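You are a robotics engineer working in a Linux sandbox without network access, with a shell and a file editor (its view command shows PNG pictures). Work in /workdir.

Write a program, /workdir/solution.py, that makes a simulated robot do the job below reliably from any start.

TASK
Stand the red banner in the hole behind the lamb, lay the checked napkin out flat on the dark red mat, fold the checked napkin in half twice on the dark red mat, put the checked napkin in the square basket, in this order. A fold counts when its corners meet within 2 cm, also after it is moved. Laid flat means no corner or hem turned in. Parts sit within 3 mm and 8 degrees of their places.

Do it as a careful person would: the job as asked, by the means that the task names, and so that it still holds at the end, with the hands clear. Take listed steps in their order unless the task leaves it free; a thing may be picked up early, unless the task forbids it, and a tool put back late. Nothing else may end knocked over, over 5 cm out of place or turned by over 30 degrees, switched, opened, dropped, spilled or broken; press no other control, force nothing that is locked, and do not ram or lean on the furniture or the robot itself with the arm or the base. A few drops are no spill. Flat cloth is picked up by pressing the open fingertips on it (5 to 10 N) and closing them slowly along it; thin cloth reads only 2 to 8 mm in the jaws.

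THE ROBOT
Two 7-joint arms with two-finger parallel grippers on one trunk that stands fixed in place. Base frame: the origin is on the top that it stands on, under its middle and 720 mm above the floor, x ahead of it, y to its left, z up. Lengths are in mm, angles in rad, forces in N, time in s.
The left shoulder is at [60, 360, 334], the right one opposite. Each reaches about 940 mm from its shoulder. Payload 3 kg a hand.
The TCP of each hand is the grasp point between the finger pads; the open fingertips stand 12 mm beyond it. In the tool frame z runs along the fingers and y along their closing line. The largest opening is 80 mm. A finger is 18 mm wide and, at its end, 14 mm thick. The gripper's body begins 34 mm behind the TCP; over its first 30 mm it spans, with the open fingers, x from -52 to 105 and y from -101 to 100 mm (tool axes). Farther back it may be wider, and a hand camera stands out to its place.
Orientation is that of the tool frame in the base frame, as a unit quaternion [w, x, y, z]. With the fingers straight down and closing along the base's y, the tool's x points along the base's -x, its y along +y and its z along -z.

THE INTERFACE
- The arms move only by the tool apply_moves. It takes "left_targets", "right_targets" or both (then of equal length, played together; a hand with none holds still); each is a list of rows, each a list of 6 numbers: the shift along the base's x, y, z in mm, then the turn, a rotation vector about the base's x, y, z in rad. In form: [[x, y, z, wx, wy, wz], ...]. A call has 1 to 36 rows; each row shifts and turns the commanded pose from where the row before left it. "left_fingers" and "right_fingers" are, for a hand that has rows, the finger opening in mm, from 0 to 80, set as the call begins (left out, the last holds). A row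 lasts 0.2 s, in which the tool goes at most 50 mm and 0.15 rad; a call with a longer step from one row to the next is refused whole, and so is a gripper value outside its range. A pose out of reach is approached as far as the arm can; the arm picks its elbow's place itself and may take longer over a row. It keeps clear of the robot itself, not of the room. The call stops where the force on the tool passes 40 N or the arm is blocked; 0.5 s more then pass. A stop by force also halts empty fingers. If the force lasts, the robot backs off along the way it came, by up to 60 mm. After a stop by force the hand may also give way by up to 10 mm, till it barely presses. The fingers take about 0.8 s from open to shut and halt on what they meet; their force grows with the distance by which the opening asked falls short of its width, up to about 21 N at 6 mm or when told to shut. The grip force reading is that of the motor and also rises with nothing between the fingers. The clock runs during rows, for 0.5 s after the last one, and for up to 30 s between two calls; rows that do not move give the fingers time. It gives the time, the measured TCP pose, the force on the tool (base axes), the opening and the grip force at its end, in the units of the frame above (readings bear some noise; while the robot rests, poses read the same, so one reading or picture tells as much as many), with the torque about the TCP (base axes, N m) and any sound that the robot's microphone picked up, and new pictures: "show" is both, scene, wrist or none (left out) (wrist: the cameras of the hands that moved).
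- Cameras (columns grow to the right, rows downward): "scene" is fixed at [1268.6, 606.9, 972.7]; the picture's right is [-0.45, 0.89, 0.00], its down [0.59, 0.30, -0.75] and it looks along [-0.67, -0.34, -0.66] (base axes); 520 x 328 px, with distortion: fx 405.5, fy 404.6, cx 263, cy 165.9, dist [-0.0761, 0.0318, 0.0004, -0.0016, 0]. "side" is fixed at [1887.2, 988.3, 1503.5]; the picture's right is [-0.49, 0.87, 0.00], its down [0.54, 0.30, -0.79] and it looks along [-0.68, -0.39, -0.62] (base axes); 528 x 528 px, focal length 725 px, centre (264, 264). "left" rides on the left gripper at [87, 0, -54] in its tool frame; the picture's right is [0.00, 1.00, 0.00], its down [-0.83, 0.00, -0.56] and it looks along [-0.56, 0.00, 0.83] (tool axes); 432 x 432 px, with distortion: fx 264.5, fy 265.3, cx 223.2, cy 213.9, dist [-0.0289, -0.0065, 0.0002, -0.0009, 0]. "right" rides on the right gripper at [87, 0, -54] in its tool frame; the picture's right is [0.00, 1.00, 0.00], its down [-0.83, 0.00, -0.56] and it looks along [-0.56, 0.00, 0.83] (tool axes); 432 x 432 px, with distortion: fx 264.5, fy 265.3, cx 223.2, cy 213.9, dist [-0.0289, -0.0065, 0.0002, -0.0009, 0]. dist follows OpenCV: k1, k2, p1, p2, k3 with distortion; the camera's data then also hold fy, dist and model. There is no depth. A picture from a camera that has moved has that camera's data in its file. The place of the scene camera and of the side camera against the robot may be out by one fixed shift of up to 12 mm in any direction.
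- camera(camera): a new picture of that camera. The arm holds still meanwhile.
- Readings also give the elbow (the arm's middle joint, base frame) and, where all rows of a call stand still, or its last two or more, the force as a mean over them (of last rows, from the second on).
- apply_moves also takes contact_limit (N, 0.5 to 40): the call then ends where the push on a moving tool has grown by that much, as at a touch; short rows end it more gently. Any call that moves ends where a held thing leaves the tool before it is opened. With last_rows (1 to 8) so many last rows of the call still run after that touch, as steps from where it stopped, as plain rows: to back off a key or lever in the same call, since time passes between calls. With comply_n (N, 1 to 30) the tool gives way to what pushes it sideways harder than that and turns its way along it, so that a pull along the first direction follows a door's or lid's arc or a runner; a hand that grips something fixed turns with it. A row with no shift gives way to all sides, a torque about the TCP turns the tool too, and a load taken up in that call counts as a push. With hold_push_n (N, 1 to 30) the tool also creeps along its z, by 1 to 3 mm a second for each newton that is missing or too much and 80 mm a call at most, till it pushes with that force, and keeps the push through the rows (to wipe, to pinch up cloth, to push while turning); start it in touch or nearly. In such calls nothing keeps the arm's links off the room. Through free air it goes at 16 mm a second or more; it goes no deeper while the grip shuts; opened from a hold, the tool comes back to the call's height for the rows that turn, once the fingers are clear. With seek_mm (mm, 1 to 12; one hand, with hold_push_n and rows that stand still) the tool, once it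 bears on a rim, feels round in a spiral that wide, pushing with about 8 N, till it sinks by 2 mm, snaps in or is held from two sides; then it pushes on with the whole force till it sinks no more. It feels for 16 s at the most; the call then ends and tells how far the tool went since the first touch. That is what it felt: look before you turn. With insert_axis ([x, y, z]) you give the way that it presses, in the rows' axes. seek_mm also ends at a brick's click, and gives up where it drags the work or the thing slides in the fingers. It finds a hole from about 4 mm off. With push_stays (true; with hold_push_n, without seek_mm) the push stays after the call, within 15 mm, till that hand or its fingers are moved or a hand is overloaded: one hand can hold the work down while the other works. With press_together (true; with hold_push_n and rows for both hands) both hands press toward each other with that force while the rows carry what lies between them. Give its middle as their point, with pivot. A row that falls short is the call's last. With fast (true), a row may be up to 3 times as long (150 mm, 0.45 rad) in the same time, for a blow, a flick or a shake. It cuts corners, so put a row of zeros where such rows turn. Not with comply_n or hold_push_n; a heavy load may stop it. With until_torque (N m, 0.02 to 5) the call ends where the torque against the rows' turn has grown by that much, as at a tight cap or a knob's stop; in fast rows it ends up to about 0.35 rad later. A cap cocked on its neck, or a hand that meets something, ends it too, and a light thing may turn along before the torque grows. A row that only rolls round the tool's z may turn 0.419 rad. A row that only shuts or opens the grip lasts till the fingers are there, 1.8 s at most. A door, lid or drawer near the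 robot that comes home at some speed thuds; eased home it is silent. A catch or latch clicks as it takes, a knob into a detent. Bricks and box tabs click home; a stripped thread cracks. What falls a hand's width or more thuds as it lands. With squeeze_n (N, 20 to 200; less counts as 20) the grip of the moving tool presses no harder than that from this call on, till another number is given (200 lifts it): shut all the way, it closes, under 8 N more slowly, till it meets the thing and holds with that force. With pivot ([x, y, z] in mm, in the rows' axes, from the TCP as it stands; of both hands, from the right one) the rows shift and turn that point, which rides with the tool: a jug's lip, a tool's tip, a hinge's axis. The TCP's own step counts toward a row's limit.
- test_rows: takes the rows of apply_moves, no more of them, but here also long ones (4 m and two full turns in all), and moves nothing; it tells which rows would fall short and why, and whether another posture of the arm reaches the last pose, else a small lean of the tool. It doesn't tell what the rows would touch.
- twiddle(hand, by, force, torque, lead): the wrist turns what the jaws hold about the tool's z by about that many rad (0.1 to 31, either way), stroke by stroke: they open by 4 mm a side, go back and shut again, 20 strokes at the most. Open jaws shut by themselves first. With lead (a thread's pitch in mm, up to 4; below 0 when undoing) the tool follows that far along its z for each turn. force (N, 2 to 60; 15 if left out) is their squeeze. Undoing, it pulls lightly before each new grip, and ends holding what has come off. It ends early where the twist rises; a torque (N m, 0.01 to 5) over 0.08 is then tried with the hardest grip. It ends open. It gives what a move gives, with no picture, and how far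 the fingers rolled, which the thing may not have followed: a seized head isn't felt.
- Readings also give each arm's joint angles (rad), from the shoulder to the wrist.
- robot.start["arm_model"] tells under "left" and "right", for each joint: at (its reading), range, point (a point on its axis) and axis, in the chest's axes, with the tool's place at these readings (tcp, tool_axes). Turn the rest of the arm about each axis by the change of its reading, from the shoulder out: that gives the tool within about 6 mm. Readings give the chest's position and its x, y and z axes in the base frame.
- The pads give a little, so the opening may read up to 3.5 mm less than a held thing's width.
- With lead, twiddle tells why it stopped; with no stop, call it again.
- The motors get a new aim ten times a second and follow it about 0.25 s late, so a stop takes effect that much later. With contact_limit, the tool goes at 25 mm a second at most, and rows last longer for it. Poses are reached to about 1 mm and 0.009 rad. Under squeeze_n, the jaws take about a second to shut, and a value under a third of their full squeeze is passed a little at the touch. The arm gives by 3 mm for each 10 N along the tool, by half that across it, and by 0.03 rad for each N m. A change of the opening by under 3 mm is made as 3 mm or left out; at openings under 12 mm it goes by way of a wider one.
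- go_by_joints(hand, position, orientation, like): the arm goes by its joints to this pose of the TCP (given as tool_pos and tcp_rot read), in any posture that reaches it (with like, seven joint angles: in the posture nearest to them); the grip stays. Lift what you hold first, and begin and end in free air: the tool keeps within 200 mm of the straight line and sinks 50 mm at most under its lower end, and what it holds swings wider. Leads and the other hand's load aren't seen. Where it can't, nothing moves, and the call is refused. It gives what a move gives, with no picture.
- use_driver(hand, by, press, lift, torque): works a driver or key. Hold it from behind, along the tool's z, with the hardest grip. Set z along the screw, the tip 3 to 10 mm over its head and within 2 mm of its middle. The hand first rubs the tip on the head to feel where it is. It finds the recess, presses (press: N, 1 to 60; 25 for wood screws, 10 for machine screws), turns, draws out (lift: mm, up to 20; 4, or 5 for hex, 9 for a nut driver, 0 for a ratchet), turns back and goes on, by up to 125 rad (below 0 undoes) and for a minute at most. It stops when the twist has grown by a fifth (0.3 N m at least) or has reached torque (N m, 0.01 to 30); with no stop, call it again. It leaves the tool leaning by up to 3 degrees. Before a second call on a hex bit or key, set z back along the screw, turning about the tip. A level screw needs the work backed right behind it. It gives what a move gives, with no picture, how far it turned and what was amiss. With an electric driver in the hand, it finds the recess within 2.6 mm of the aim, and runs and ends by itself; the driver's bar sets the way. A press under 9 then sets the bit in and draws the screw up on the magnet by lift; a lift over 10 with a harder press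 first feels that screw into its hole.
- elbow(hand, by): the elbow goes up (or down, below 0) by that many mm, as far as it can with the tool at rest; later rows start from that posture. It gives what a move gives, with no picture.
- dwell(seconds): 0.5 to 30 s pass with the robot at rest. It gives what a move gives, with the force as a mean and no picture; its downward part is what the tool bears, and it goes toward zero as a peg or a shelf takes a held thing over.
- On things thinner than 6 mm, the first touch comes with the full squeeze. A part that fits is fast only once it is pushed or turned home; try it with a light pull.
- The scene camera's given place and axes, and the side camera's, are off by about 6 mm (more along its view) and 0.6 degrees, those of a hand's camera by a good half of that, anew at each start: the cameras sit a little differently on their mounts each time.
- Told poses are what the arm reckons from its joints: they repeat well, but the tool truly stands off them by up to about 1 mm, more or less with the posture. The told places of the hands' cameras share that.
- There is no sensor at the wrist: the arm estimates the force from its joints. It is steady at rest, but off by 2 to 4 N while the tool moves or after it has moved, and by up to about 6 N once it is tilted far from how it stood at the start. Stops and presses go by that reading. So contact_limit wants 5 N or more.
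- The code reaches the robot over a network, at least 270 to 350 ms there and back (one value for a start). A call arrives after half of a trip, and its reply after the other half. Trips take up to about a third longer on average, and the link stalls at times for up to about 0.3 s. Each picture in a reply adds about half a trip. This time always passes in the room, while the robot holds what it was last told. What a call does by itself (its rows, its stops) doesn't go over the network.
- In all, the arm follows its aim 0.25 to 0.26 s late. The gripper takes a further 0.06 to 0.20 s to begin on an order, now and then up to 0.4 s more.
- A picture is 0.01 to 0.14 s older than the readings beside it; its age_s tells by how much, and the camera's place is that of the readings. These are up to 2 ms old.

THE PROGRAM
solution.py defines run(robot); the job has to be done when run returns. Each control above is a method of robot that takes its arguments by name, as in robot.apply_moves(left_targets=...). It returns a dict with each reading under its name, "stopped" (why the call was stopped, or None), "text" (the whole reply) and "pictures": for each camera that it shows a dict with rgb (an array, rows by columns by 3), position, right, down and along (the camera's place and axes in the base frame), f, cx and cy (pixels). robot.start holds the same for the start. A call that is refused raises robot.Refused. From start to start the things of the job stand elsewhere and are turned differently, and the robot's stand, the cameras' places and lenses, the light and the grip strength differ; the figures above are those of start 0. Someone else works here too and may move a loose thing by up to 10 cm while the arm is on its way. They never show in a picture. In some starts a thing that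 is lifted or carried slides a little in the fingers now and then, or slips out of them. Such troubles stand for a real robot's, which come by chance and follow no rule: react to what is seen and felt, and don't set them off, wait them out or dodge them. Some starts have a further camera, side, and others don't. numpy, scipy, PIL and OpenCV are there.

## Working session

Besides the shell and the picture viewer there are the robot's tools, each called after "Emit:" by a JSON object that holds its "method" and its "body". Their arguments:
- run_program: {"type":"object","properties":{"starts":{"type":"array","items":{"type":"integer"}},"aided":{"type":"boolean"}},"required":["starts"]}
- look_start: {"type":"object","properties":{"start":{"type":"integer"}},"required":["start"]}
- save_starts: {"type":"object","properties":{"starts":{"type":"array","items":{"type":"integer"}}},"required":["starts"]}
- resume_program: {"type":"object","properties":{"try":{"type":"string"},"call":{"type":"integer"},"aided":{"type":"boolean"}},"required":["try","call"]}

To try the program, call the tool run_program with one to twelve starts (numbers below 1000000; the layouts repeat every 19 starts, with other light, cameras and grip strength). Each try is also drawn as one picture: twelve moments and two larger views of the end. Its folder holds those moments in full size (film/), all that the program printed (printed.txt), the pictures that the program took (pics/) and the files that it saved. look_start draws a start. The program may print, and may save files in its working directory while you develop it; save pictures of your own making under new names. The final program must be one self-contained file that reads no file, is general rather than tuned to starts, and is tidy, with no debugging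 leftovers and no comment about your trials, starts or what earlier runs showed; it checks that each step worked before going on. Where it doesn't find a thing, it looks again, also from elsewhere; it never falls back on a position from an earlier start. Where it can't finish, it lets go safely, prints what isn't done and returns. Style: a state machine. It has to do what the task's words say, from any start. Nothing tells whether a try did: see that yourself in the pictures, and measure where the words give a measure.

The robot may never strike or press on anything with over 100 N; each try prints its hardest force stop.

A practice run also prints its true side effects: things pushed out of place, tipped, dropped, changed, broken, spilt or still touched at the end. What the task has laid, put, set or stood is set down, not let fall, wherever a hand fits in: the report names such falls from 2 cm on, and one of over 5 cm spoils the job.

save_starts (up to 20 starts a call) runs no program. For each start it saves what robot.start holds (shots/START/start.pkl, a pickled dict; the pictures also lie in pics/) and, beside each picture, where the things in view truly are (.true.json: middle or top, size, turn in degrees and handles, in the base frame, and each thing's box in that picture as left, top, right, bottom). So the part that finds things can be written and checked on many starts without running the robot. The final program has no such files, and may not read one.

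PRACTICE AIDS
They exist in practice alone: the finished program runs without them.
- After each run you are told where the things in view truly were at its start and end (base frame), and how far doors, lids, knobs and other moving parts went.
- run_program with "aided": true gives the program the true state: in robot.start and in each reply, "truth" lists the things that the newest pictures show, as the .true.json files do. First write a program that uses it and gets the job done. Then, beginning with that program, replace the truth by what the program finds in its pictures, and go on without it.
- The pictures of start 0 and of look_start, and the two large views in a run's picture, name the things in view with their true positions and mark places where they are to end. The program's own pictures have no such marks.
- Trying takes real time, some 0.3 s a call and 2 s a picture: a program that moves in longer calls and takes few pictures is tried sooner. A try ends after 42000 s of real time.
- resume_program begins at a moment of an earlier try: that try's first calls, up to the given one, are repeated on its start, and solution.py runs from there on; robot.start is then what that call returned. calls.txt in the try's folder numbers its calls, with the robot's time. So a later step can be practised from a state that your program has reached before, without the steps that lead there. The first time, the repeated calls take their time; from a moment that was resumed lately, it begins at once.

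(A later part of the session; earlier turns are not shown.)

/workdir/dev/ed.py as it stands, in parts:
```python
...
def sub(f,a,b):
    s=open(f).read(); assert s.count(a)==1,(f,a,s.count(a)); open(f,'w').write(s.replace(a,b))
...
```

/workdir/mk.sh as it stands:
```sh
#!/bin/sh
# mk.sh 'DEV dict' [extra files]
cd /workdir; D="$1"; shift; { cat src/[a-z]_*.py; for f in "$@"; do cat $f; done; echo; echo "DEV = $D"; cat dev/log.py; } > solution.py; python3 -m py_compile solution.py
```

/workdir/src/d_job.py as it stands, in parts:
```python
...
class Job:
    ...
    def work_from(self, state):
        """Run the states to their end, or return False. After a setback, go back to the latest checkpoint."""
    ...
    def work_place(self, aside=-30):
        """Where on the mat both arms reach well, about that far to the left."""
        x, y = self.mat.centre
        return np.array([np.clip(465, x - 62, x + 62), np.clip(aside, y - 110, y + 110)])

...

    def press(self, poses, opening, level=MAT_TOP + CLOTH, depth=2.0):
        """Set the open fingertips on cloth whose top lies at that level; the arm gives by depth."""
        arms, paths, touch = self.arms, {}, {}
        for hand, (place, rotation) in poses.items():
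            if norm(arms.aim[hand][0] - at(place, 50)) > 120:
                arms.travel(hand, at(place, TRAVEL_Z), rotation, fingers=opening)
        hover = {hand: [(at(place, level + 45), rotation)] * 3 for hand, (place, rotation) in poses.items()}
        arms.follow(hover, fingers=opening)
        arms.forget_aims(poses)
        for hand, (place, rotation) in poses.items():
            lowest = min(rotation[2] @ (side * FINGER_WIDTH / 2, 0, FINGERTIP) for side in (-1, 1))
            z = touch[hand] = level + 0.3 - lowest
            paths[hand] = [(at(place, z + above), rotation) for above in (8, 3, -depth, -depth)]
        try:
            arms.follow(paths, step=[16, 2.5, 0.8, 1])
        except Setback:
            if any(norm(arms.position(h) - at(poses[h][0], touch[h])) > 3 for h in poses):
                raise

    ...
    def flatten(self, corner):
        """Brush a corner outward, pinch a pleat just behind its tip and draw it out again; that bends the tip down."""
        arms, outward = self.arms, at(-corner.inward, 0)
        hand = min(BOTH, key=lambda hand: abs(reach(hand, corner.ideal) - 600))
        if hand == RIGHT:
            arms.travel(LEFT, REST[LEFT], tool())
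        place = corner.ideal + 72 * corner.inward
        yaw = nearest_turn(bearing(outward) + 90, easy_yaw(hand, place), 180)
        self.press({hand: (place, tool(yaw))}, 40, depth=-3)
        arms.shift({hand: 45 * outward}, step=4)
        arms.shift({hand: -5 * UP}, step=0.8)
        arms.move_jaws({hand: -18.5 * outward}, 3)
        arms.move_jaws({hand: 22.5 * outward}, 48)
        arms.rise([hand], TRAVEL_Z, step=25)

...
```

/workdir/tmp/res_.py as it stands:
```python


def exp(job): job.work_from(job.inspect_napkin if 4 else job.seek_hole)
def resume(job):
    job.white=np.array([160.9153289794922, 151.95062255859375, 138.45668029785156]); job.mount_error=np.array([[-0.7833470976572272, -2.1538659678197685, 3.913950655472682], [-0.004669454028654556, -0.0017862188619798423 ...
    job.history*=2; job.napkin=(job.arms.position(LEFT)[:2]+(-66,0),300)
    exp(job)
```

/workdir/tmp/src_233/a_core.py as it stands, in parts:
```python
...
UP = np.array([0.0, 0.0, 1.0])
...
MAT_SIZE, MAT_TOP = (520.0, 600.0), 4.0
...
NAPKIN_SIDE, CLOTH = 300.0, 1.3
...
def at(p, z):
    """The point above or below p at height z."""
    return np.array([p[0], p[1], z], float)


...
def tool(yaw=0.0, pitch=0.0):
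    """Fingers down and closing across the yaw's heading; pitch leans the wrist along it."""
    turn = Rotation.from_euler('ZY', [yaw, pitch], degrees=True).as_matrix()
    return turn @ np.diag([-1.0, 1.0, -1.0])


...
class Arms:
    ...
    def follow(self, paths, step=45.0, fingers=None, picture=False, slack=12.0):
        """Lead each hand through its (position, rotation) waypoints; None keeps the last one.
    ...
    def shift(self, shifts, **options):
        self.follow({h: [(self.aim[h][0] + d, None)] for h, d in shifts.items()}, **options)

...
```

```bash
cd /workdir && cat src/c_cloth.py; cat dev/ed.py; cat dev/res.py; cat dev/log.py
```

```text
# ---------------------------------------------------------------- the napkin's shape

def left_of(direction):
    return np.array([-direction[1], direction[0]])


def deal(grips):
    """Which hand takes which of two grips, each a place and a closing direction."""
    return dict(zip(BOTH, sorted(grips, key=lambda grip: grip[0] @ heading(-55))))


def within_press(grips):
    return all(can_press(hand, grip[0]) for hand, grip in deal(grips).items())


class Corner:
    """A corner of an outline, with the directions of the hems that leave it."""

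    def __init__(self, outline, index):
        self.index = index
        self.ahead, self.behind, meet = self.hems(outline, 6, 32)
        self.angle = (bearing(self.behind) - bearing(self.ahead)) % 360
        self.inward = heading(bearing(self.ahead) + self.angle / 2)
        self.point = meet if norm(meet - outline[index]) < 7 else outline[index]
        self.ideal = self.hems(outline, 22, 70)[2]
        self.blunt = float(((outline - self.ideal) @ self.inward).min())

    def hems(self, outline, near, far):
        """The directions of the two hems between those distances from the corner, and where their lines meet."""
        arms = [outline[(self.index + sign * np.arange(near, far)) % len(outline)] for sign in (1, -1)]
        ahead, behind = (unit(outer.mean(0) - inner.mean(0)) for inner, outer in (np.split(arm, 2) for arm in arms))
        run = np.linalg.lstsq(np.c_[ahead, -behind], arms[1].mean(0) - arms[0].mean(0), rcond=None)[0][0]
        return ahead, behind, arms[0].mean(0) + run * ahead


class Napkin:
    """The napkin's outline from above: anticlockwise points, a millimetre apart."""

    def __init__(self, view, outline, whole):
        self.view, self.whole = view, whole
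        smooth = ndimage.gaussian_filter1d(outline, 2.0, axis=0, mode='wrap')
        self.outline = resample(np.r_[smooth, smooth[:1]], 1.0)
        self.share = area(self.outline) / NAPKIN_SIDE ** 2
        self.box = Box(self.outline)

    def corners(self):
        """The places at which the outline juts out sharply."""
        ahead, behind = (np.roll(self.outline, shift, 0) - self.outline for shift in (-20, 20))
        angle = np.degrees(np.arctan2(*behind.T[::-1]) - np.arctan2(*ahead.T[::-1])) % 360
        sharpest = angle == ndimage.minimum_filter1d(angle, 41, mode='wrap')
        return [Corner(self.outline, index) for index in np.flatnonzero(sharpest & (angle < 130))]

    def nose(self, course, depth):
        """The middle and the width of the outline at a depth behind its foremost point along course."""
        axes = np.array([heading(course), heading(course + 90)])
        ahead, aside = (self.outline @ axes.T).T
        aside = aside[ahead > ahead.max() - depth]
        return (ahead.max() - depth, (aside.min() + aside.max()) / 2) @ axes, np.ptp(aside)

    def corner_gap(self, course):
        """About how far apart the stacked corners lie that point along course: fanned out, they make a broad nose."""
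        return self.nose(course, 10)[1] - 11

    def corner_toward(self, direction):
        return Corner(self.outline, int(np.argmax(self.outline @ direction)))

    def stretch(self, first, second):
        """The outline from one corner on to another."""
        count = (second.index - first.index) % len(self.outline) + 1
        return np.roll(self.outline, -first.index, 0)[:count]

    def side(self, facing):
        """The side whose outward bearing is nearest to facing."""
        return Side(self, *(self.corner_toward(heading(self.box.facing(facing) + turn)) for turn in (-45, 45)))

    def sides(self):
        return [self.side(self.box.yaw + turn) for turn in (0, 90, 180, 270)]

    def best_hem(self, facing):
        """The stretch within reach that looks most like a whole hem and faces that way, or None."""
        sides = [Side(self, a, b) for a, b in permutations(self.corners(), 2)]
        hems = [s for s in sides if 200 < s.length < 320 and s.flaw() < 140 * self.share and s.in_reach()]
        return min(hems, default=None, key=lambda s: s.flaw() - 25 * heading(s.facing) @ heading(facing))

    def diagonal(self):
        """Grips for two corners that lie so far apart that they are opposite ones, or None."""
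        first, second = (self.corner_toward(sign * self.box.axes[np.argmax(self.box.size)]) for sign in (1, -1))
        grips = [(c.point + 32 * c.inward, left_of(c.inward)) for c in (first, second)]
        return grips if within_press(grips) and norm(first.point - second.point) > 365 else None

    def white_stripe(self, point, along):
        """How far along from a point the middle of the nearest white stripe lies."""
        run, across = np.meshgrid(np.arange(-2 * CHECKS, 2 * CHECKS), np.arange(-6, CHECKS - 6))
        places = point + np.dstack([run, across]) @ [along, left_of(along)]
        light = self.view.sample(np.dstack([places, np.full_like(run, MAT_TOP + CLOTH)]))[0][..., 0].mean(0)
        wave = (light - light.mean()) * np.hanning(len(light)) @ np.exp(2j * np.pi * run[0] / CHECKS)
        return np.angle(wave) * CHECKS / (2 * np.pi)

    def halving_grips(self):
        """Grips at the middles of two opposite hems, both on the same edge of the same stripe."""
        (first, forth), (second, back) = grips = [self.side(facing).middle_grip(12) for facing in (0, 180)]
        stripes = np.array([self.white_stripe(*grip) for grip in grips])
        shifts = min((nearest_turn(stripes + (edge, -edge), 0, CHECKS) for edge in (-CHECKS / 4, CHECKS / 4)), key=norm)
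        return [(first + shifts[0] * forth, forth), (second + shifts[1] * back, back)]

    def bluntest_corner(self):
        return max((side.first for side in self.sides()), key=lambda corner: corner.blunt)

    def slack(self, facing):
        """By how much the two hems that run toward facing fall short of their length."""
        return [max(NAPKIN_SIDE - self.side(facing + turn).length, 0) for turn in (-90, 90)]

    def is_flat(self):
        straight = all(side.length > 278 and side.bend < 18 for side in self.sides())
        return straight and self.share > 0.92 and self.bluntest_corner().blunt < 11.5

    def is_folded(self, times):
        short, long = np.sort(self.box.size)
        if times == 1:
            straight = all(side.bend < 16 for side in self.sides())
            return straight and 0.47 < self.share < 0.52 and short < 162 and 295 < long < 319
        return 0.21 < self.share < 0.3 and long < 180

    def is_packet(self):
        return 0.18 < self.share < 0.3 and self.box.size.max() < 190


class Side:
    """The part of a napkin's outline between two of its corners."""

    def __init__(self, napkin, first, second):
        self.first, self.second = first, second
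        self.points = napkin.stretch(first, second)
        self.length = norm(second.point - first.point)
        self.along = unit(second.point - first.point)
        self.facing = bearing(self.along) - 90
        self.bend = float(np.abs((self.points - first.point) @ left_of(self.along)).max())

    def flaw(self):
        """How unlike a whole hem with two square corners this side is."""
        skew = sum(max(abs(corner.angle - 90) - 20, 0) for corner in (self.first, self.second))
        return abs(self.length - NAPKIN_SIDE) + abs(len(self.points) - NAPKIN_SIDE) + self.bend + skew

    def in_reach(self):
        return within_press(self.corner_grips())

    def middle_grip(self, inset, onward=0.0):
        """A place set in from the side's middle, and the side's direction there."""
        run = (self.points - self.first.point) @ self.along - onward
        a, b = (self.points[np.argmin(np.abs(run - self.length / 2 - reach))] for reach in (-30, 30))
        return (a + b) / 2 + inset * left_of(unit(b - a)), unit(b - a)

    def corner_grips(self, depth=33.0, inset=12.0):
        """For each end, a place on the adjoining side and a closing direction across this one."""
        ends = ((self.first.point, self.first.behind, self.first.ahead),
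                (self.second.point, self.second.ahead, self.second.behind))
        return [(point + depth * adjoining + inset * own, unit(adjoining + left_of(self.along)))
                for point, adjoining, own in ends]


def find_napkin(view, grounds, z, half=340, cell=1.0):
    """The napkin, or None. On the grounds' warm colours all of it shows, elsewhere its blue checks do."""
    plan = Plan(view, at(view.origin, z), half, cell)
    r, _, b = channels(plan.rgb)
    on_ground = np.any([plan.within(ground.corners(-10)) for ground in grounds if ground], 0)
    checks = plan.closed(is_blue(plan.rgb) & plan.seen, 22)
    cloth = plan.opened(np.where(on_ground, (b > 0.8 * r) & plan.seen, checks), 5)
    for outline in plan.outlines(cloth)[:4]:
        inside = plan.within(outline)
        if area(outline) > 5000 and checks[inside].mean() > 0.6 and np.percentile(r[inside], 85) > 0.5:
            rim = ndimage.binary_dilation(inside, iterations=3)
            return Napkin(view, outline, whole=bool(plan.seen[rim].all()))
    return None
A,B,C,D=('/workdir/src/'+n for n in ('a_core.py','b_vision.py','c_cloth.py','d_job.py'))
def sub(f,a,b):
    s=open(f).read(); assert s.count(a)==1,(f,a,s.count(a)); open(f,'w').write(s.replace(a,b))
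def span(f,a,z,b):
    s=open(f).read(); i=s.index(a); j=s.index(z,i+1); open(f,'w').write(s[:i]+b+s[j:])
# res.py RUN START steps_done 'DEV extras' [files]: builds a solution that resumes with exp(job) (default: run from inspect_napkin)
import sys,pickle,subprocess,numpy as np
run,start,done=map(int,sys.argv[1:4]); w,e,mat,_=pickle.load(open('/workdir/runs/%03d_start%d/keep.pkl'%(run,start),'rb'))
e=e if e.ndim>1 else np.array([e,np.zeros(3)])
open('/workdir/tmp/res_.py','w').write(f'''

def exp(job): job.work_from(job.inspect_napkin if {done} else job.seek_hole)
def resume(job):
    job.white=np.array({w.tolist()}); job.mount_error=np.array({e.tolist()}); job.mat=Box(np.array({mat.tolist()})); job.steps_done={done}; job.hole=np.array({pickle.load(open('/workdir/runs/%03d_start%d/state.pkl'%(run,start),'rb'))['hole'].tolist()})
    job.history*=2; job.napkin=(job.arms.position(LEFT)[:2]+(-66,0),300)
    exp(job)
''')
subprocess.run(['/workdir/mk.sh',"{'resume':resume,%s}"%sys.argv[4],'tmp/res_.py']+sys.argv[5:])


# ======== development only
import pickle, traceback, time
_F = open('log.txt', 'w')
def LOG(*a): print(*a, file=_F, flush=True)
TR = {}; KEEP = []; STATE = ['']; NCALL = [0]
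def width(points): return max(norm(a - b) for a in points for b in points)
def _rel(C):
    a = 45 if C[0, 1] < 250 else 90; M = np.array([at(heading(a), 0), at(heading(a + 90), 0), UP])
    return ''.join('(%d,%d,%d)' % tuple(np.round(M @ (C[i] - C[0]))) for i in (3, 2, 1))
def _nap():
    t = TR.get('checked napkin')
    if not t: return ''
    C = np.array(t['own_corners']); d = lambda i, j: norm(C[i] - C[j])
    if max(d(*k) for k in combinations(range(4),2))<90: return 'nap Q%d c1=%s top%d rel3,2,1 %s' % (max(d(*k) for k in combinations(range(4),2)), '%d,%d,%d' % tuple(C[1]), t['top_z'], _rel(C))
    if max(d(0,3),d(1,2))<90: return 'nap H c0=%s c1=%s top%d 3-0 %s 2-1 %s' % ('%d,%d,%d' % tuple(C[0]), '%d,%d,%d' % tuple(C[1]), t['top_z'], '(%d,%d,%d)' % tuple(C[3]-C[0]), '(%d,%d,%d)' % tuple(C[2]-C[1]))
    return 'nap %s top%d open%.2f d01,23,03,12,02,13=%s' % (' '.join('%d,%d,%d' % tuple(p) for p in C), t['top_z'], t['lies_open'], [round(d(*k)) for k in ((0,1),(2,3),(0,3),(1,2),(0,2),(1,3))])
def _short():
    t = TR.get('checked napkin')
    if not t: return ''
    C = np.array(t['own_corners']); D = sorted(round(norm(C[i] - C[j])) for i, j in combinations(range(4), 2))
    return '%.2f%s' % (t['lies_open'], '/%d' % D[-1] if D[-1] < 80 else '/%d,%d' % (D[0], D[1]) if D[1] < 60 else '')
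_send = Arms.send
def send(self, rows, fingers=None, **o):
    if DEV.get('pics') and STATE[0] in DEV['pics']: o['show'] = 'both'
    before = self.reply
    try: _send(self, rows, fingers, **o)
    finally:
        Q = self.reply; NCALL[0] += 1
        LOG('  #%d t%.0f' % (NCALL[0], Q['t']), ' | '.join('%s %s F%s w%.1f j%.1f' % (h[0], Q[h + '_tool_pos'], [round(f) for f in Q[h + '_wrist_force']], Q[h + '_gripper_width'], Q[h + '_joint angles'][2]) for h in rows), Q['stopped'] or '', *[l for l in Q['text'].split('\n') if 'sound' in l or 'short' in l])
        if Q is not before and Q.get('pictures'):
            for t in Q.get('truth') or []:
                if 'centre' in t and t['name'] in ('checked napkin', 'easter banner', 'plaster lamb', 'square basket', 'banner block', 'dark red mat'):
                    if 'own_corners' in t and DEV.get('roll'): t = dict(t, own_corners=np.roll(t['own_corners'], DEV['roll'], 0).tolist())
                    old = TR.get(t['name']); TR[t['name']] = t
                    if t['name'] == 'checked napkin':
                        if not old or old['own_corners'] != t['own_corners']: LOG('     ', _nap())
                    elif not old or norm(np.subtract(old['centre'], t['centre'])) > 1.5: LOG('     ', t['name'], t['centre'], t['yaw'], t['tilt'], t['foot_top_z'])
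            q = dict(Q); q['pictures'] = {k: v for k, v in Q['pictures'].items() if k == LEFT}; KEEP.append((NCALL[0], STATE[0], q))
Arms.send = send
_untw = Arms.untwist
def untw(self, h):
    b = self.reply[h + '_joint angles']; _untw(self, h)
    if b is not self.reply[h + '_joint angles']: NCALL[0] += 1; LOG('  #%d untwist' % NCALL[0], h, b, self.reply[h + '_joint angles']); TRACE.append('U' + h[0])
Arms.untwist = untw
class Stop(BaseException): pass
TRACE = []
def _wrap(name):
    f = getattr(Job, name)
    def g(self):
        if name in DEV.get('stop', ()) and self.history.count(name) >= DEV['stop'][name]: raise Stop
        STATE[0] = name; LOG('==', name, 'after call', NCALL[0])
        pickle.dump({k: v for k, v in vars(self).items() if k in ('white', 'mount_error', 'hole', 'ball', 'steps_done')} | {'mat': self.mat and self.mat.corners()}, open('state.pkl', 'wb'))
        try: return f(self)
        finally:
            if name in ('inspect_napkin', 'check_corners', 'check_basket') and isinstance(self.napkin, Napkin):
                n = self.napkin; LOG('   seen share %.3f' % n.share, 'box', n.box.size.round(), 'sides', [(round(s.length), round(s.bend), round(s.first.angle), round(s.first.blunt)) for s in n.sides()], 'corners', [s.first.point.round().tolist() for s in n.sides()])
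                TRACE.append('[%s]' % (_short() + (_rel(np.array(TR['checked napkin']['own_corners'])) if TR and self.history[-2:][0] in ('fold_again', 'return_basket') else '') + (' g%d' % self.gap if name == 'check_corners' else '')))
            elif name not in ('survey','take_banner','check_banner','seek_banner','inspect_basket','take_open_edge'): TRACE.append(name[:4])
    g.__name__ = name; setattr(Job, name, g)
for _n in [n for n in vars(Job) if n.split('_')[0] in ('survey', 'seek', 'take', 'plant', 'inspect', 'fetch', 'spread', 'fold', 'tow', 'raise', 'shake', 'open', 'smooth', 'tidy', 'stroke', 'nip', 'bring', 'draw', 'return') or n in ('check_banner', 'check_basket', 'check_corners', 'lay_in_basket')]: _wrap(_n)
CYCLE = [0]
def PAR(name, default):
    if '=' in name: LOG('   ', name); TRACE.append(name)
    V = DEV.get('V', [{}]); return V[CYCLE[0] % len(V)].get(name, DEV.get(name, default))
LAY = {0: {'plaster lamb': [226.0, 230.0], 'dark red mat': [447.0, -151.0], 'banner block': [432.0, 241.0]}, 1: {'plaster lamb': [292.0, 217.0], 'dark red mat': [414.0, -150.0], 'banner block': [433.0, 227.0]}, 2: {'plaster lamb': [277.0, 204.0], 'dark red mat': [414.0, -145.0], 'banner block': [406.0, 241.0]}, 3: {'plaster lamb': [225.0, 224.0], 'banner block': [433.0, 244.0], 'dark red mat': [419.0, -157.0]}, 4: {'plaster lamb': [275.0, 246.0], 'dark red mat': [438.0, -153.0], 'banner block': [438.0, 236.0]}, 5: {'plaster lamb': [269.0, 225.0], 'banner block': [438.0, 254.0], 'dark red mat': [398.0, -149.0]}, 6: {'plaster lamb': [268.0, 437.0], 'dark red mat': [394.0, 46.0]}, 7: {'plaster lamb': [273.0, 198.0], 'dark red mat': [402.0, -154.0], 'banner block': [405.0, 243.0]}, 8: {'plaster lamb': [288.0, 199.0], 'dark red mat': [413.0, -155.0], 'banner block': [449.0, 230.0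]}, 9: {'plaster lamb': [278.0, 445.0], 'dark red mat': [394.0, 48.0]}, 10: {'plaster lamb': [241.0, 214.0], 'banner block': [451.0, 239.0], 'dark red mat': [405.0, -152.0]}, 11: {'plaster lamb': [214.0, 226.0], 'dark red mat': [414.0, -150.0], 'banner block': [357.0, 249.0]}, 12: {'plaster lamb': [257.0, 237.0], 'banner block': [457.0, 228.0], 'dark red mat': [417.0, -155.0]}, 13: {'plaster lamb': [285.0, 226.0], 'banner block': [435.0, 232.0], 'dark red mat': [447.0, -157.0]}, 14: {'plaster lamb': [251.0, 217.0], 'banner block': [411.0, 229.0], 'dark red mat': [420.0, -154.0]}, 15: {'plaster lamb': [286.0, 211.0], 'banner block': [467.0, 235.0], 'dark red mat': [432.0, -155.0]}, 16: {'plaster lamb': [229.0, 228.0], 'banner block': [343.0, 251.0], 'dark red mat': [404.0, -149.0]}, 17: {'plaster lamb': [267.0, 217.0], 'dark red mat': [424.0, -152.0], 'banner block': [383.0, 232.0]}, 18: {'plaster lamb': [271.0, 226.0], 'dark red mat': [406.0, -148.0], 'banner block': [404.0, 245.0]}}
def run(robot):
    if 'R' in DEV:
        T = {t['name']: t['centre'][:2] for t in robot.start['truth'] if 'centre' in t}
        lay = min(LAY, key=lambda s: np.mean([norm(np.subtract(T[n], p)) for n, p in LAY[s].items() if n in T]))
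        DEV.update(DEV['R'][(lay - DEV['first']) % 19 % len(DEV['R'])]); TRACE.append(str(DEV['R'][(lay - DEV['first']) % 19 % len(DEV['R'])]).replace("'", '').replace(' ', ''))
        LOG('PARS', TRACE[-1])
    job = Job(robot); t0 = time.time()
    try:
        if 'resume' in DEV: DEV['resume'](job)
        else: job.run()
    except Stop: pass
    except Exception: print(traceback.format_exc()[-900:])
    print(*TRACE, 't=%.0f' % job.arms.reply['t'], 'real %.0f' % (time.time() - t0))
    pickle.dump((job.white, job.mount_error, job.mat and job.mat.corners(), KEEP), open('keep.pkl', 'wb'))
```

```bash
cd /workdir && cat dev/fs.py; echo ------; cat dev/np.py; echo -----; cat dev/tn.py; echo ----; cat dev/c3.py; ls runs | tail -30; cat dev/x78.py
```

```text
import glob,re,sys,collections
tot=collections.Counter()
for d in sorted(glob.glob('/workdir/runs/*_start*')):
    n=int(d.split('/')[-1][:3])
    if not int(sys.argv[1])<=n<=int(sys.argv[2]): continue
    try: L=open(d+'/log.txt').read().split('\n')
    except: continue
    st=''; k=0
    for l in L:
        if l.startswith('=='): st=l.split()[1]; k=0; tot[st]+=1
        if l.startswith('  #'):
            k+=1
            if 'stopped' in l and 'left the tool' not in l and st not in ('plant_banner','bring_basket','return_basket'):
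                print(d.split('/')[-1],st,k,l.strip()[:250])
print(tot)
------
import glob,re,sys,numpy as np
pat=r'nap Q(\d+) c1=(\S+) top(\d+) rel3,2,1 (\S+)'
R=[]
for d in sorted(glob.glob('/workdir/runs/*_start*')):
    n=int(d.split('/')[-1][:3])
    if not int(sys.argv[1])<=n<=int(sys.argv[2]) or n in (181,224,225,226,230): continue
    try: L=open(d+'/log.txt').read()
    except: continue
    i=L.find('== nip_corners'); j=L.find('== check_corners',i)
    if i<0 or j<0: continue
    b=re.findall(pat,L[:i]); a=re.findall(pat,L[j:])
    c=re.findall(r'l (\[[^\]]*\]) F(\[[^\]]*\]) w([\d.]+)',L[i:j])
    if not(a and b) or len(c)<4: continue
    R.append((int(a[0][0]),d[-12:].replace('_start',':'),b[-1][0],b[-1][3],'w',c[2][2],'z',eval(c[2][0])[2],eval(c[3][0])[2],'F',eval(c[2][1])[2],'w',c[3][2],'->',a[0][0],a[0][3]))
for r in sorted(R):
    if r[0]>=16 or int(r[2])>=30: print(*r[1:])
print(len(R),np.percentile([int(r[2]) for r in R],(5,50,95)))
-----
import glob,re,sys,numpy as np
for d in sorted(glob.glob('/workdir/runs/*_start*')):
    n=int(d.split('/')[-1][:3])
    if not int(sys.argv[1])<=n<=int(sys.argv[2]): continue
    try: L=open(d+'/log.txt').read()
    except: continue
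    i=L.find('== take_open_edge'); j=L.find('== check_corners',i)
    if i<0: continue
    out=[]
    for l in L[i:j].split('\n'):
        a=re.findall(r'([lr]) (\[[^\]]*\]) F(\[[^\]]*\]) w([\d.]+)',l)
        if len(a)==2:
            p=np.subtract(eval(a[1][1]),eval(a[0][1])); u=p/np.linalg.norm(p)
            out.append('%.0f:%.1f'%(np.linalg.norm(p),np.subtract(eval(a[0][2]),eval(a[1][2]))@u/2))
    q=re.findall(r'nap (Q\d+)',L[j:]); s=re.findall(r'share (\S+) box (\[[^\]]*\])',L[j:])
    print(d[-12:].replace('_start',':'),*out,q[:1],*s[0])
----
import glob,re,sys,numpy as np
pat=r'nap Q(\d+) c1=(\S+) top(\d+) rel3,2,1 (\S+)'
for d in sorted(glob.glob('/workdir/runs/*_start*')):
    n=int(d.split('/')[-1][:3])
    if not int(sys.argv[1])<=n<=int(sys.argv[2]): continue
    try: L=open(d+'/log.txt').read()
    except: continue
    i=L.find('== fold_once')
    if i<0 or '== survey' not in L: continue
    a=re.findall(r'nap (\S+) (\S+) (\S+) (\S+) top(\d+) open',L[:i])
    q=re.findall(pat,L); h=re.findall(r'nap H.*3-0 (\S+) 2-1 (\S+)',L)
    if not(a and q and h): continue
    z=[eval(x)[2] for x in a[-1][:4]]
    j=L.find('== inspect_basket'); m=re.findall(pat,L[:j])
    if not m: continue
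    if eval(sys.argv[3]): print(d.split('/')[-1].replace('_start',':'),z[1:3],'H',*h[0],'fold',q[0][0],q[0][3],'mat',m[-1][0],m[-1][3],'end',q[-1][0],q[-1][3])
223_start435
223_start436
223_start437
223_start443
223_start446
224_start435
225_start431
226_start437
227_start431
228_start431
229_start437
230_start435
231_start432
232_start435
233_start447
233_start448
233_start449
233_start450
233_start451
233_start452
233_start453
233_start457
233_start458
233_start461
233_start462
233_start465
234_start452
235_start452
236_start452
237_start452

def say(job, tag):
    job.arms.send({LEFT: [np.zeros(6)] * 1, RIGHT: [np.zeros(6)]}, show='both'); Q = job.arms.reply
    print(tag, job.arms.opening(LEFT), Q['left_wrist_force'], (np.array(TR['checked napkin']['own_corners']) - job.arms.position(LEFT)).round().astype(int).tolist())
def exp(job):
    self = job; arms = job.arms; facing = 41.0
    left, right = np.array([365.0, -124.5]), np.array([441.9, -223.0]) + PAR('f', 9) * heading(facing) + PAR('s', 2) * heading(facing + 90)
    arms.shift({LEFT: 4 * UP}, step=2)
    arms.go(LEFT, at(left, self.ground(left) + 20), tool(facing - 75, -23)); say(job, 'turned')
    arms.travel(RIGHT, at(right + 40 * heading(facing - 90), 90), tool(facing + 45, -12))
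    self.gather(RIGHT, right, facing + 45, -12, PAR('w', 70)); say(job, 'right')
    arms.shift({RIGHT: 4 * UP})
    ridge = Ridge(arms, norm(right - left) - 5, bearing(right - left), -20, splay=25)
    ridge.lead((left + right) / 2, facing, [(0, 26), (0, 34)], step=5); say(job, '34')
    ridge.lead((left + right) / 2, facing, [(20, 90)], step=12); say(job, '90')
    ridge.lead((left + right) / 2, facing, [(80, 160), (140, 205)], step=12); say(job, '205')
```

```bash
cd /workdir && python3 dev/fs.py 223 233 | cut -c1-260; for s in 447 448 449 450 451 452 453 457 458 461 462 465; do echo $s; awk '/== tidy_top_corner/{f=1} f&&/== inspect/{exit} f' runs/233_start$s/log.txt | grep '#' | sed -n '3,9p' | cut -c1-90 | sed 's/  #[0-9]* t[0-9]* //' | tr '\n' ';' | sed 's/ j[-0-9.]* //g'; echo; done
```

```text
223_start429 fold_once 4 #55 t180 l [339.8, -50.4, 17.9] F[-1, 1, 2] w44.2 j0.2 | r [612.1, -37.4, 17.8] F[1, 1, 0] w44.2 j0.1 stopped in row 12 (left hand): the force on the tool passed its limit at 122 N (the readings are from after the stop); the commanded 
233_start452 take_open_edge 3 #129 t412 l [365.0, -124.4, 17.1] F[0, 0, -1] w48.9 j-0.2 stopped in row 9 (left hand): the force on the tool passed its limit at 40 N (the readings are from after the stop); the commanded pose is now the measured one
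233_start458 tidy_top_corner 6 #55 t178 r [349.3, 26.2, 17.4] F[2, 0, 0] w39.6 j0.5 stopped in row 7 (right hand): the force on the tool passed its limit at 82 N (the readings are from after the stop); the commanded pose is now the measured one
Counter({'inspect_napkin': 163, 'inspect_basket': 73, 'check_corners': 66, 'check_basket': 53, 'nip_corners': 41, 'fold_once': 33, 'fold_again': 33, 'return_basket': 29, 'spread_napkin': 25, 'bring_basket': 25, 'survey': 24, 'seek_hole': 24, 'seek_banner': 24,
447
r [377.1, -7.4, 50.1] F[0, -1, 1] w40.3;r [377.9, -7.1, 20.8] F[0, 0, 0] w40.3;r [346.4, 26.1, 21.4] F[0, -1, 1] w40.3;r [347.0, 25.7, 17.2] F[0, -2, 4] w40.3;r [350.7, 21.6, 17.1] F[0, 1, 3] w26.2;r [354.9, 17.1, 17.2] F[0, 2, 3] w13.3;r [359.3, 12.6, 17.4] F[-1, 0, 4] w2.7;
448
r [405.2, -20.4, 50.5] F[-2, -2, 0] w39.6;r [405.5, -21.1, 20.7] F[0, 0, 0] w39.6;r [374.1, 11.0, 20.4] F[0, -1, 0] w39.6;r [374.5, 11.5, 17.4] F[-2, -2, 6] w39.6;r [378.9, 6.9, 17.5] F[0, -1, 4] w26.6;r [383.0, 2.9, 17.4] F[-2, -2, 7] w14.1;r [387.4, -1.4, 17.3] F[0, -2, 4] w2.6;
449
r [384.2, -5.0, 50.9] F[0, -1, 1] w39.6;r [385.0, -5.8, 21.0] F[1, 0, 1] w39.6;r [352.9, 25.2, 20.8] F[1, -1, 0] w39.6;r [353.5, 25.4, 17.5] F[0, -2, 8] w39.6;r [357.2, 21.6, 17.6] F[-1, 2, 3] w26.1;r [361.3, 17.0, 17.4] F[0, 1, 4] w14.2;r [366.1, 11.9, 17.6] F[-2, -1, 8] w2.6;
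450
r [377.6, -10.0, 51.0] F[2, 0, 1] w40.0;r [380.0, -9.1, 20.7] F[1, 2, 0] w40.0;r [349.0, 23.1, 20.0] F[2, 2, 0] w40.0;r [349.1, 23.3, 17.4] F[0, -2, 10] w40.0;r [353.0, 20.2, 17.2] F[1, 1, 6] w27.8;r [357.0, 15.6, 17.3] F[-1, 3, 5] w13.4;r [361.3, 11.3, 17.4] F[-2, 3, 5] w2.6;
451
r [389.2, -20.3, 50.3] F[-1, -1, 3] w40.2;r [388.2, -20.0, 20.7] F[-1, 0, 2] w40.2;r [355.6, 10.3, 20.5] F[1, 0, 1] w40.2;r [355.7, 10.5, 17.3] F[-1, -2, 9] w40.2;r [360.8, 6.9, 17.4] F[-4, 2, 6] w26.6;r [365.0, 3.7, 17.6] F[-2, 2, 6] w14.1;r [369.7, -1.2, 17.5] F[-2, 2, 6] w2.6;
452
r [381.1, -3.7, 50.3] F[-1, -1, 0] w39.9;r [381.0, -5.1, 20.9] F[-1, -1, -1] w39.9;r [349.5, 27.4, 20.5] F[0, -2, 1] w39.9;r [350.2, 27.6, 17.4] F[-4, -4, 12] w39.9;r [354.3, 23.3, 17.7] F[-1, 1, 3] w26.5;r [357.8, 19.2, 17.6] F[-2, -1, 3] w13.9;r [363.2, 14.2, 17.3] F[0, 0, 7] w2.5;
453
r [376.5, -7.5, 50.1] F[0, 0, -1] w40.1;r [376.1, -7.3, 21.0] F[0, 0, 1] w40.1;r [344.2, 25.9, 20.7] F[1, -1, -2] w40.1;r [344.9, 25.7, 17.8] F[0, -2, 8] w40.1;r [348.9, 22.0, 17.9] F[0, 2, 4] w27.6;r [352.8, 17.8, 17.9] F[-1, 1, 4] w15.5;r [357.4, 12.7, 17.8] F[1, 2, 4] w2.8;
457
r [381.5, -9.2, 50.4] F[0, 0, 1] w39.5;r [380.9, -9.4, 21.1] F[-1, 1, 2] w39.5;r [350.3, 22.9, 20.9] F[1, -1, 1] w39.5;r [350.2, 23.1, 17.8] F[1, 0, 3] w39.5;r [354.5, 19.2, 17.7] F[0, 2, 4] w27.5;r [358.8, 14.5, 17.5] F[1, 2, 4] w13.7;r [363.6, 10.2, 17.5] F[0, 2, 4] w2.5;
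458
r [381.4, -4.6, 50.5] F[0, 1, -1] w39.6;r [381.0, -5.8, 20.6] F[2, 1, 2] w39.6;r [348.6, 26.1, 20.6] F[2, 1, -1] w39.6;r [349.3, 26.2, 17.4] F[2, 0, 0] w39.6stopped in row 7 (right hand): the ;l [520.0, 299.4, 318.8] F[0, 0, 1] w29.9| r [349.4, 26.2, 17.6] F[2, 0, -;r [349.4, 26.8, 90.7] F[0, 0, 0] w29.5;l [520.0, 299.4, 318.7] F[0, 0, 1] w79.7| r [349.4, 27.1, 90.4] F[0, 1, 1;
461
r [381.8, -24.8, 50.3] F[2, -1, 0] w39.7;r [380.9, -26.0, 20.6] F[0, 0, 1] w39.7;r [347.6, 4.0, 20.4] F[0, 0, -1] w39.7;r [348.0, 4.2, 17.2] F[0, 0, 5] w39.7;r [351.2, 1.3, 17.2] F[-2, 2, 9] w27.5;r [357.0, -3.0, 17.3] F[-1, 2, 9] w13.8;r [361.8, -7.3, 17.3] F[-2, 2, 12] w2.6;
462
r [374.1, 29.8, 50.7] F[0, 0, 0] w39.4;r [372.6, 31.3, 20.7] F[-1, -1, 0] w39.4;r [340.1, 62.5, 20.3] F[1, 0, 0] w39.4;r [340.3, 62.6, 17.3] F[0, -1, 6] w39.4;r [344.6, 58.8, 17.6] F[-1, 1, 3] w27.3;r [349.2, 54.5, 17.5] F[0, 0, 4] w15.1;r [353.8, 50.1, 17.3] F[1, 0, 5] w2.7;
465
r [373.2, 34.1, 50.9] F[0, -1, 0] w39.4;r [372.8, 33.4, 20.1] F[-2, -1, 0] w39.4;r [341.3, 65.6, 19.9] F[0, 0, 0] w39.4;r [341.8, 65.9, 17.5] F[-2, -2, 6] w39.4;r [346.8, 61.7, 17.6] F[1, -2, 6] w25.6;r [350.7, 57.2, 17.7] F[-2, 0, 4] w15.3;r [354.6, 53.7, 17.6] F[-2, 0, 6] w2.5;
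```

```bash
cd /workdir && cat > dev/e55.py <<'EOF'
from ed import *
sub(D,'''    def press(self, poses, opening, level=MAT_TOP + CLOTH, depth=2.0):
        """Set the open fingertips on cloth whose top lies at that level; the arm gives by depth."""
''','''    def press(self, poses, opening, level=MAT_TOP + CLOTH, depth=2.0, brush=0.0):
        """Set the open fingertips on cloth whose top lies at that level; the arm gives by depth.

        brush is a shift along which they skim over the cloth on their way there.
        """
''')
sub(D,'''            paths[hand] = [(at(place, z + above), rotation) for above in (8, 3, -depth, -depth)]
        try:
            arms.follow(paths, step=[16, 2.5, 0.8, 1])
''','''            way = (place - brush, 8), (place - brush, 3), (place, 3), (place, -depth), (place, -depth)
            paths[hand] = [(at(point, z + above), rotation) for point, above in way]
        try:
            arms.follow(paths, step=[16, 2.5, 4, 0.8, 1])
''')
sub(D,'''        place = corner.ideal + 72 * corner.inward
''','''        place = corner.ideal + 27 * corner.inward
''')
sub(D,'''        self.press({hand: (place, tool(yaw))}, 40, depth=-3)
        arms.shift({hand: 45 * outward}, step=4)
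        arms.shift({hand: -5 * UP}, step=0.8)
''','''        self.press({hand: (place, tool(yaw))}, 40, depth=1.1, brush=-45 * corner.inward)
''')
sub(D,'np.clip(aside, y - 110, y + 110)','np.clip(aside, y - 80, y + 110)')
EOF
cd dev && PYTHONPATH=. python3 e55.py; cd ..; for r in 224_start435 227_start431 228_start431 229_start437 231_start432 232_start435; do echo $r; head -3 runs/$r/calls.txt | cut -c1-200; cat runs/$r/printed.txt | cut -c1-300; done; for s in 431 432 435 437; do grep '^==' runs/223_start$s/log.txt | sed -n '7,16p' | sed 's/== //; s/ after call//' | tr '\n' ';'; echo; done; cat dev/x77.py; sed -n '/== take_open_edge/,/== check_corners/p' runs/233_start452/log.txt | cut -c1-220 | head -30
```

```text
224_start435
1 3.5 s apply_moves
2 5.9 s apply_moves
3 10.0 s apply_moves
[0.99] fold Ul [0.53/5,33] fold [0.29/36(0,7,0)(18,-25,1)(4,-9,6)] nip_ [0.28/30 g8] t=278 real 205
227_start431
1 3.9 s apply_moves
2 6.3 s apply_moves
3 10.3 s apply_moves
nap 631,106,5 339,100,15 334,-196,11 625,-195,5 top15 open0.99
crimp (24, 40, 0) w2.3 625,115,5 338,98,5 327,-189,9 620,-187,5 top21 open0.98
t=195 real 49
228_start431
1 3.9 s apply_moves
2 6.3 s apply_moves
3 10.3 s apply_moves
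nap 631,106,5 339,100,15 334,-196,11 625,-195,5 top15 open0.99
shut 631,106,5 360,75,4 334,-196,11 625,-195,5 top16 open0.98
crimp (24, 40, 3) w2.3 631,106,5 339,100,5 334,-196,11 625,-195,5 top12 open0.99
[0.99] fold [0.53/7,9] fold [0.28/17(-5,-16,0)(-11,-11,0)(-4,-16,3)] nip_ [0.27/14 g12] t=325 real 312
229_start437
1 3.5 s apply_moves
2 6.0 s apply_moves
3 10.1 s apply_moves
nap 630,111,5 336,101,14 336,-198,5 627,-189,5 top14 open1.00
shut 629,112,5 358,76,4 336,-198,5 626,-188,5 top16 open0.98
crimp (24, 40, 3) w1.9 629,112,5 338,97,5 336,-198,5 626,-188,5 top12 open1.00
[1.00] fold [0.52/8,10] fold [0.26/27(-11,-18,0)(-13,-19,1)(-7,-25,3)] nip_ [0.25/12 g5] t=338 real 375
231_start432
1 3.3 s apply_moves
2 5.8 s apply_moves
3 9.9 s apply_moves
nap 631,110,5 335,101,5 338,-197,13 631,-190,5 top13 open0.99
shut 631,111,5 360,75,4 338,-197,13 631,-190,5 top16 open0.98
crimp (24, 40, 3) w2.5 631,111,5 340,99,5 338,-197,13 631,-190,5 top13 open0.99
[0.99] fold [0.52/8,10] fold [0.27/18(-5,-18,0)(-9,-9,0)(-1,-13,3)] nip_ [0.27/16 g15] nip_ [0.27/16 g15] t=360 real 389
232_start435
1 3.5 s apply_moves
2 5.9 s apply_moves
3 10.0 s apply_moves
nap 630,110,5 341,94,26 334,-198,5 627,-191,5 top26 open0.99
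[340. 101.] -1.4564004223055789
brushed 630,110,5 333,99,7 334,-198,5 627,-191,5 top12 open1.00
shut 630,110,5 359,73,4 334,-198,5 627,-191,5 top19 open0.97
crimp (27, 40, 3) w3.0 630,111,5 336,99,7 334,-198,5 627,-191,5 top12 open0.99
[0.99] fold [0.53/6,10] fold [0.28/31(-11,-11,0)(-15,-22,1)(-12,-28,8)] nip_ [0.26/15 g5] t=314 real 355
inspect_napkin 20;fetch_napkin 22;inspect_napkin 29;spread_napkin 32;inspect_napkin 47;fold_once 50;inspect_napkin 62;fold_again 64;inspect_napkin 76;nip_corners 78;
inspect_napkin 20;fetch_napkin 22;inspect_napkin 29;spread_napkin 32;inspect_napkin 47;stroke_corner 49;inspect_napkin 52;fold_once 54;inspect_napkin 66;fold_again 68;
inspect_napkin 20;fetch_napkin 23;inspect_napkin 30;spread_napkin 33;inspect_napkin 48;fold_once 50;inspect_napkin 62;fold_again 65;inspect_napkin 77;nip_corners 79;
inspect_napkin 20;fetch_napkin 22;inspect_napkin 29;spread_napkin 32;inspect_napkin 47;stroke_corner 49;inspect_napkin 51;fold_once 52;inspect_napkin 64;fold_again 66;

def say(job, tag):
    job.arms.send({LEFT: [np.zeros(6)] * 1, RIGHT: [np.zeros(6)]}, show='both'); Q = job.arms.reply
    print(tag, job.arms.opening(LEFT), Q['left_wrist_force'], Q['right_wrist_force'], (np.array(TR['checked napkin']['own_corners']) - job.arms.position(LEFT)).round().astype(int).tolist())
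def exp(job):
    self = job; arms = job.arms; say(job, 'hang')
    t = TR['square basket']; d = arms.position(RIGHT) - arms.position(LEFT)
    centre, facing, floor = np.array(t['centre'][:2]), nearest_turn(t['yaw'], 45, 90), 9
    ridge = Ridge(arms, norm(d) - 2 + PAR('wide', 5), facing - 90, -20, splay=25)
    ridge.lead(centre, facing, [(75, 205)], step=12); say(job, 'over')
    ridge.lead(centre, facing, [(80, 175), (80, 175), (70, 155), (20, 125)], step=[12, 12, 8, 8]); say(job, 'mid')
    ridge.lead(centre, facing, [(-32, 85), (-57, 45), (-62, floor + 18)], step=[8, 8, 3]); say(job, 'down')
== take_open_edge after call 126
  #127 t408 l [418.8, -131.3, 68.3] F[-1, 1, 0] w80.0 j-0.2 
  #128 t410 l [365.2, -124.6, 48.4] F[1, -1, 1] w48.9 j-0.2 
  #129 t412 l [365.0, -124.4, 17.1] F[0, 0, -1] w48.9 j-0.2 stopped in row 9 (left hand): the force on the tool passed its limit at 40 N (the readings are from after the stop); the commanded pose is now the measured one
  #130 t415 l [365.0, -124.5, 17.3] F[0, 0, -1] w2.5 j-0.2 
  #131 t416 l [365.1, -124.4, 20.5] F[0, 0, -1] w2.5 j-0.2 
  #132 t418 l [365.1, -124.3, 24.2] F[1, 0, -1] w2.3 j-0.3 
  #133 t423 r [467.9, -253.1, 89.5] F[1, -2, 0] w79.8 j0.1 
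  #134 t424 r [441.9, -223.0, 49.2] F[0, -1, 0] w55.9 j0.2 
  #135 t427 r [441.7, -222.8, 18.2] F[0, 0, -1] w55.9 j0.3 
  #136 t430 r [441.2, -221.9, 18.6] F[-2, 1, 0] w2.1 j0.3 
  #137 t431 r [441.0, -222.0, 22.6] F[-1, 2, -2] w2.1 j0.3 
  #138 t433 l [365.8, -126.0, 34.2] F[1, 0, -2] w2.3 j-0.4 | r [440.7, -221.3, 34.0] F[0, 0, -2] w2.1 j0.4 
  #139 t438 l [470.6, -33.7, 205.5] F[1, -2, -1] w2.3 j-0.6 | r [546.1, -129.6, 205.6] F[0, 0, 0] w2.1 j0.3 
  #140 t446 l [579.2, 68.1, 115.6] F[3, -4, -1] w2.3 j-0.3 | r [662.8, -26.6, 115.7] F[-2, 2, -1] w2.1 j0.3 
  #141 t451 l [526.6, 21.7, 27.0] F[2, -2, 1] w2.3 j-0.1 | r [609.3, -73.0, 26.5] F[-1, 2, 0] w2.1 j0.3 
  #142 t452 r [609.3, -74.1, 26.5] F[2, 0, 0] w23.9 j0.3 
  #143 t453 r [609.3, -73.8, 99.8] F[0, -1, -1] w23.9 j0.3 
  #144 t455 r [662.1, -134.4, 149.9] F[1, 0, 0] w23.9 j0.3 
  #145 t457 l [525.4, 22.2, 26.6] F[0, 0, 0] w2.3 j-0.4 
  #146 t459 l [525.2, 22.0, 26.6] F[0, 0, 0] w43.7 j-0.4 
  #147 t461 l [525.4, 22.5, 70.4] F[-1, -1, -3] w43.7 j-0.4 
== check_corners after call 147
```

```bash
cd /workdir && cat > dev/x79.py <<'EOF'

def exp(job):
    job.history = ['start', 'spread_napkin']; job.trailing = 180; job.napkin = (job.work_place(), 425)
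    job.work_from(job.inspect_napkin)
EOF
python3 dev/res.py 223 431 1 "'stop':{'fold_once':1}" dev/x79.py
```

```text
(no output)
```

Emit:
{"method": "resume_program", "body": {"try": "223_start431", "call": 47, "aided": true}}

```text
start 431: the program ran to its end; ended at 196 s after 16 calls; force stops 0; side effects: none; picture: runs/238_start431/film.png
truly, at the start (base frame, mm): plaster lamb middle [285.0, 226.0, 40.0], turned -171.0 degrees; easter banner middle [445.0, 206.0, 73.0], turned -69.0 degrees; checked napkin middle [599.0, 322.0, 11.0], its own corners [[504.0, 440.0, 1.0], [507.0, 224.0, 1.0], [690.0, 192.0, 1.0], [683.0, 427.0, 1.0]], 48% lying open; dark red mat top [447.0, -157.0, 4.0], turned -90.0 degrees; square basket top [361.0, 413.0, 5.0], turned -90.0 degrees; square basket middle [361.0, 413.0, 15.0], turned -90.0 degrees; banner block middle [435.0, 232.0, 12.0], turned -69.0 degrees; white egg middle [546.0, 742.0, 71.0], turned 0.0 degrees; dark red mat middle [447.0, -157.0, 2.0], turned -90.0 degrees; white egg middle [494.0, 794.0, 71.0], turned 0.0 degrees; dye bowl middle [290.0, 750.0, 80.0], turned 0.0 degrees
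truly, at the end (base frame, mm): plaster lamb middle [285.0, 227.0, 40.0], turned -171.0 degrees; easter banner middle [354.0, 223.0, 71.0], turned -20.0 degrees; checked napkin middle [478.0, -50.0, 5.0], its own corners [[631.0, 106.0, 5.0], [336.0, 100.0, 5.0], [334.0, -196.0, 12.0], [625.0, -195.0, 5.0]], 100% lying open; dark red mat top [447.0, -157.0, 4.0], turned -90.0 degrees; square basket top [361.0, 413.0, 5.0], turned -90.0 degrees; small t-shirt middle [369.0, -584.0, 52.0], its own corners (two of the hem, then the upper outer ends) [[479.0, -559.0, 55.0], [476.0, -634.0, 49.0], [397.0, -651.0, 51.0], [400.0, -521.0, 52.0]], the middle of its top edge [480.0, -582.0, 51.0], 29% lying open; folded t-shirt middle [376.0, -582.0, 31.0], turned -89.0 degrees; folded t-shirt middle [387.0, -589.0, 10.0], turned -91.0 degrees; dark red mat middle [447.0, -157.0, 2.0], turned -90.0 degrees; banner block middle [435.0, 231.0, 12.0], turned -69.0 degrees
Ur [0.99] tidy [1.00] t=195 real 55
```

```bash
cd /workdir && grep -A9 '== tidy_top' runs/238_start431/log.txt | cut -c1-100; python3 dev/res.py 223 435 1 "'stop':{'fold_once':1}" dev/x79.py
```

```text
== tidy_top_corner after call 3
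  #4 t164 l [519.8, 301.3, 320.2] F[-1, 1, 0] w80.0 j0.1 
  #5 t169 r [352.9, 82.6, 200.0] F[-1, 0, -1] w39.8 j0.6 
  #6 t171 r [353.4, 82.6, 50.5] F[0, 0, 0] w39.8 j0.4 
  #7 t177 r [353.0, 83.5, 17.5] F[-1, 0, 1] w39.8 j0.4 
  #8 t178 r [356.6, 78.4, 17.4] F[-1, 1, 1] w26.9 j0.4 
  #9 t180 r [361.4, 73.5, 17.5] F[-1, 0, -1] w14.8 j0.4 
  #10 t182 r [365.3, 68.9, 17.4] F[0, -1, 2] w2.7 j0.4 
  #11 t183 r [360.1, 74.9, 17.4] F[0, -1, 0] w17.9 j0.4 
  #12 t184 r [355.3, 80.0, 17.5] F[1, -1, 1] w32.8 j0.4 
```

Emit:
{"method": "resume_program", "body": {"try": "223_start435", "call": 48, "aided": true}}

```text
start 435: the program ran to its end; ended at 186 s after 15 calls; force stops 0; side effects: none; picture: runs/239_start435/film.png
truly, at the start (base frame, mm): plaster lamb middle [267.0, 217.0, 40.0], turned -179.0 degrees; easter banner middle [392.0, 206.0, 73.0], turned -73.0 degrees; checked napkin middle [599.0, 322.0, 11.0], its own corners [[504.0, 440.0, 1.0], [507.0, 224.0, 1.0], [690.0, 192.0, 1.0], [683.0, 427.0, 1.0]], 48% lying open; dark red mat top [424.0, -152.0, 4.0], turned -92.0 degrees; square basket top [361.0, 413.0, 5.0], turned -90.0 degrees; square basket middle [361.0, 413.0, 15.0], turned -90.0 degrees; white egg middle [546.0, 742.0, 71.0], turned 0.0 degrees; dark red mat middle [424.0, -152.0, 2.0], turned -92.0 degrees; banner block middle [383.0, 232.0, 12.0], turned -73.0 degrees; white egg middle [494.0, 794.0, 71.0], turned 0.0 degrees; dye bowl middle [290.0, 750.0, 80.0], turned 0.0 degrees; boiled egg tray middle [520.0, 820.0, 50.0], turned 90.0 degrees; white egg middle [546.0, 846.0, 71.0], turned 0.0 degrees
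truly, at the end (base frame, mm): plaster lamb middle [267.0, 217.0, 40.0], turned -179.0 degrees; easter banner middle [336.0, 203.0, 71.0], turned -29.0 degrees; checked napkin middle [478.0, -48.0, 5.0], its own corners [[630.0, 111.0, 5.0], [338.0, 95.0, 5.0], [334.0, -198.0, 5.0], [627.0, -191.0, 5.0]], 99% lying open; dark red mat top [424.0, -152.0, 4.0], turned -92.0 degrees; square basket top [361.0, 413.0, 5.0], turned -90.0 degrees; small t-shirt middle [369.0, -584.0, 52.0], its own corners (two of the hem, then the upper outer ends) [[479.0, -559.0, 55.0], [476.0, -634.0, 49.0], [397.0, -651.0, 51.0], [400.0, -521.0, 52.0]], the middle of its top edge [480.0, -582.0, 51.0], 29% lying open; folded t-shirt middle [376.0, -582.0, 31.0], turned -89.0 degrees; folded t-shirt middle [387.0, -589.0, 10.0], turned -91.0 degrees; dark red mat middle [424.0, -152.0, 2.0], turned -92.0 degrees; banner block middle [384.0, 232.0, 12.0], turned -73.0 degrees
[0.99] tidy [0.99] t=186 real 55
```

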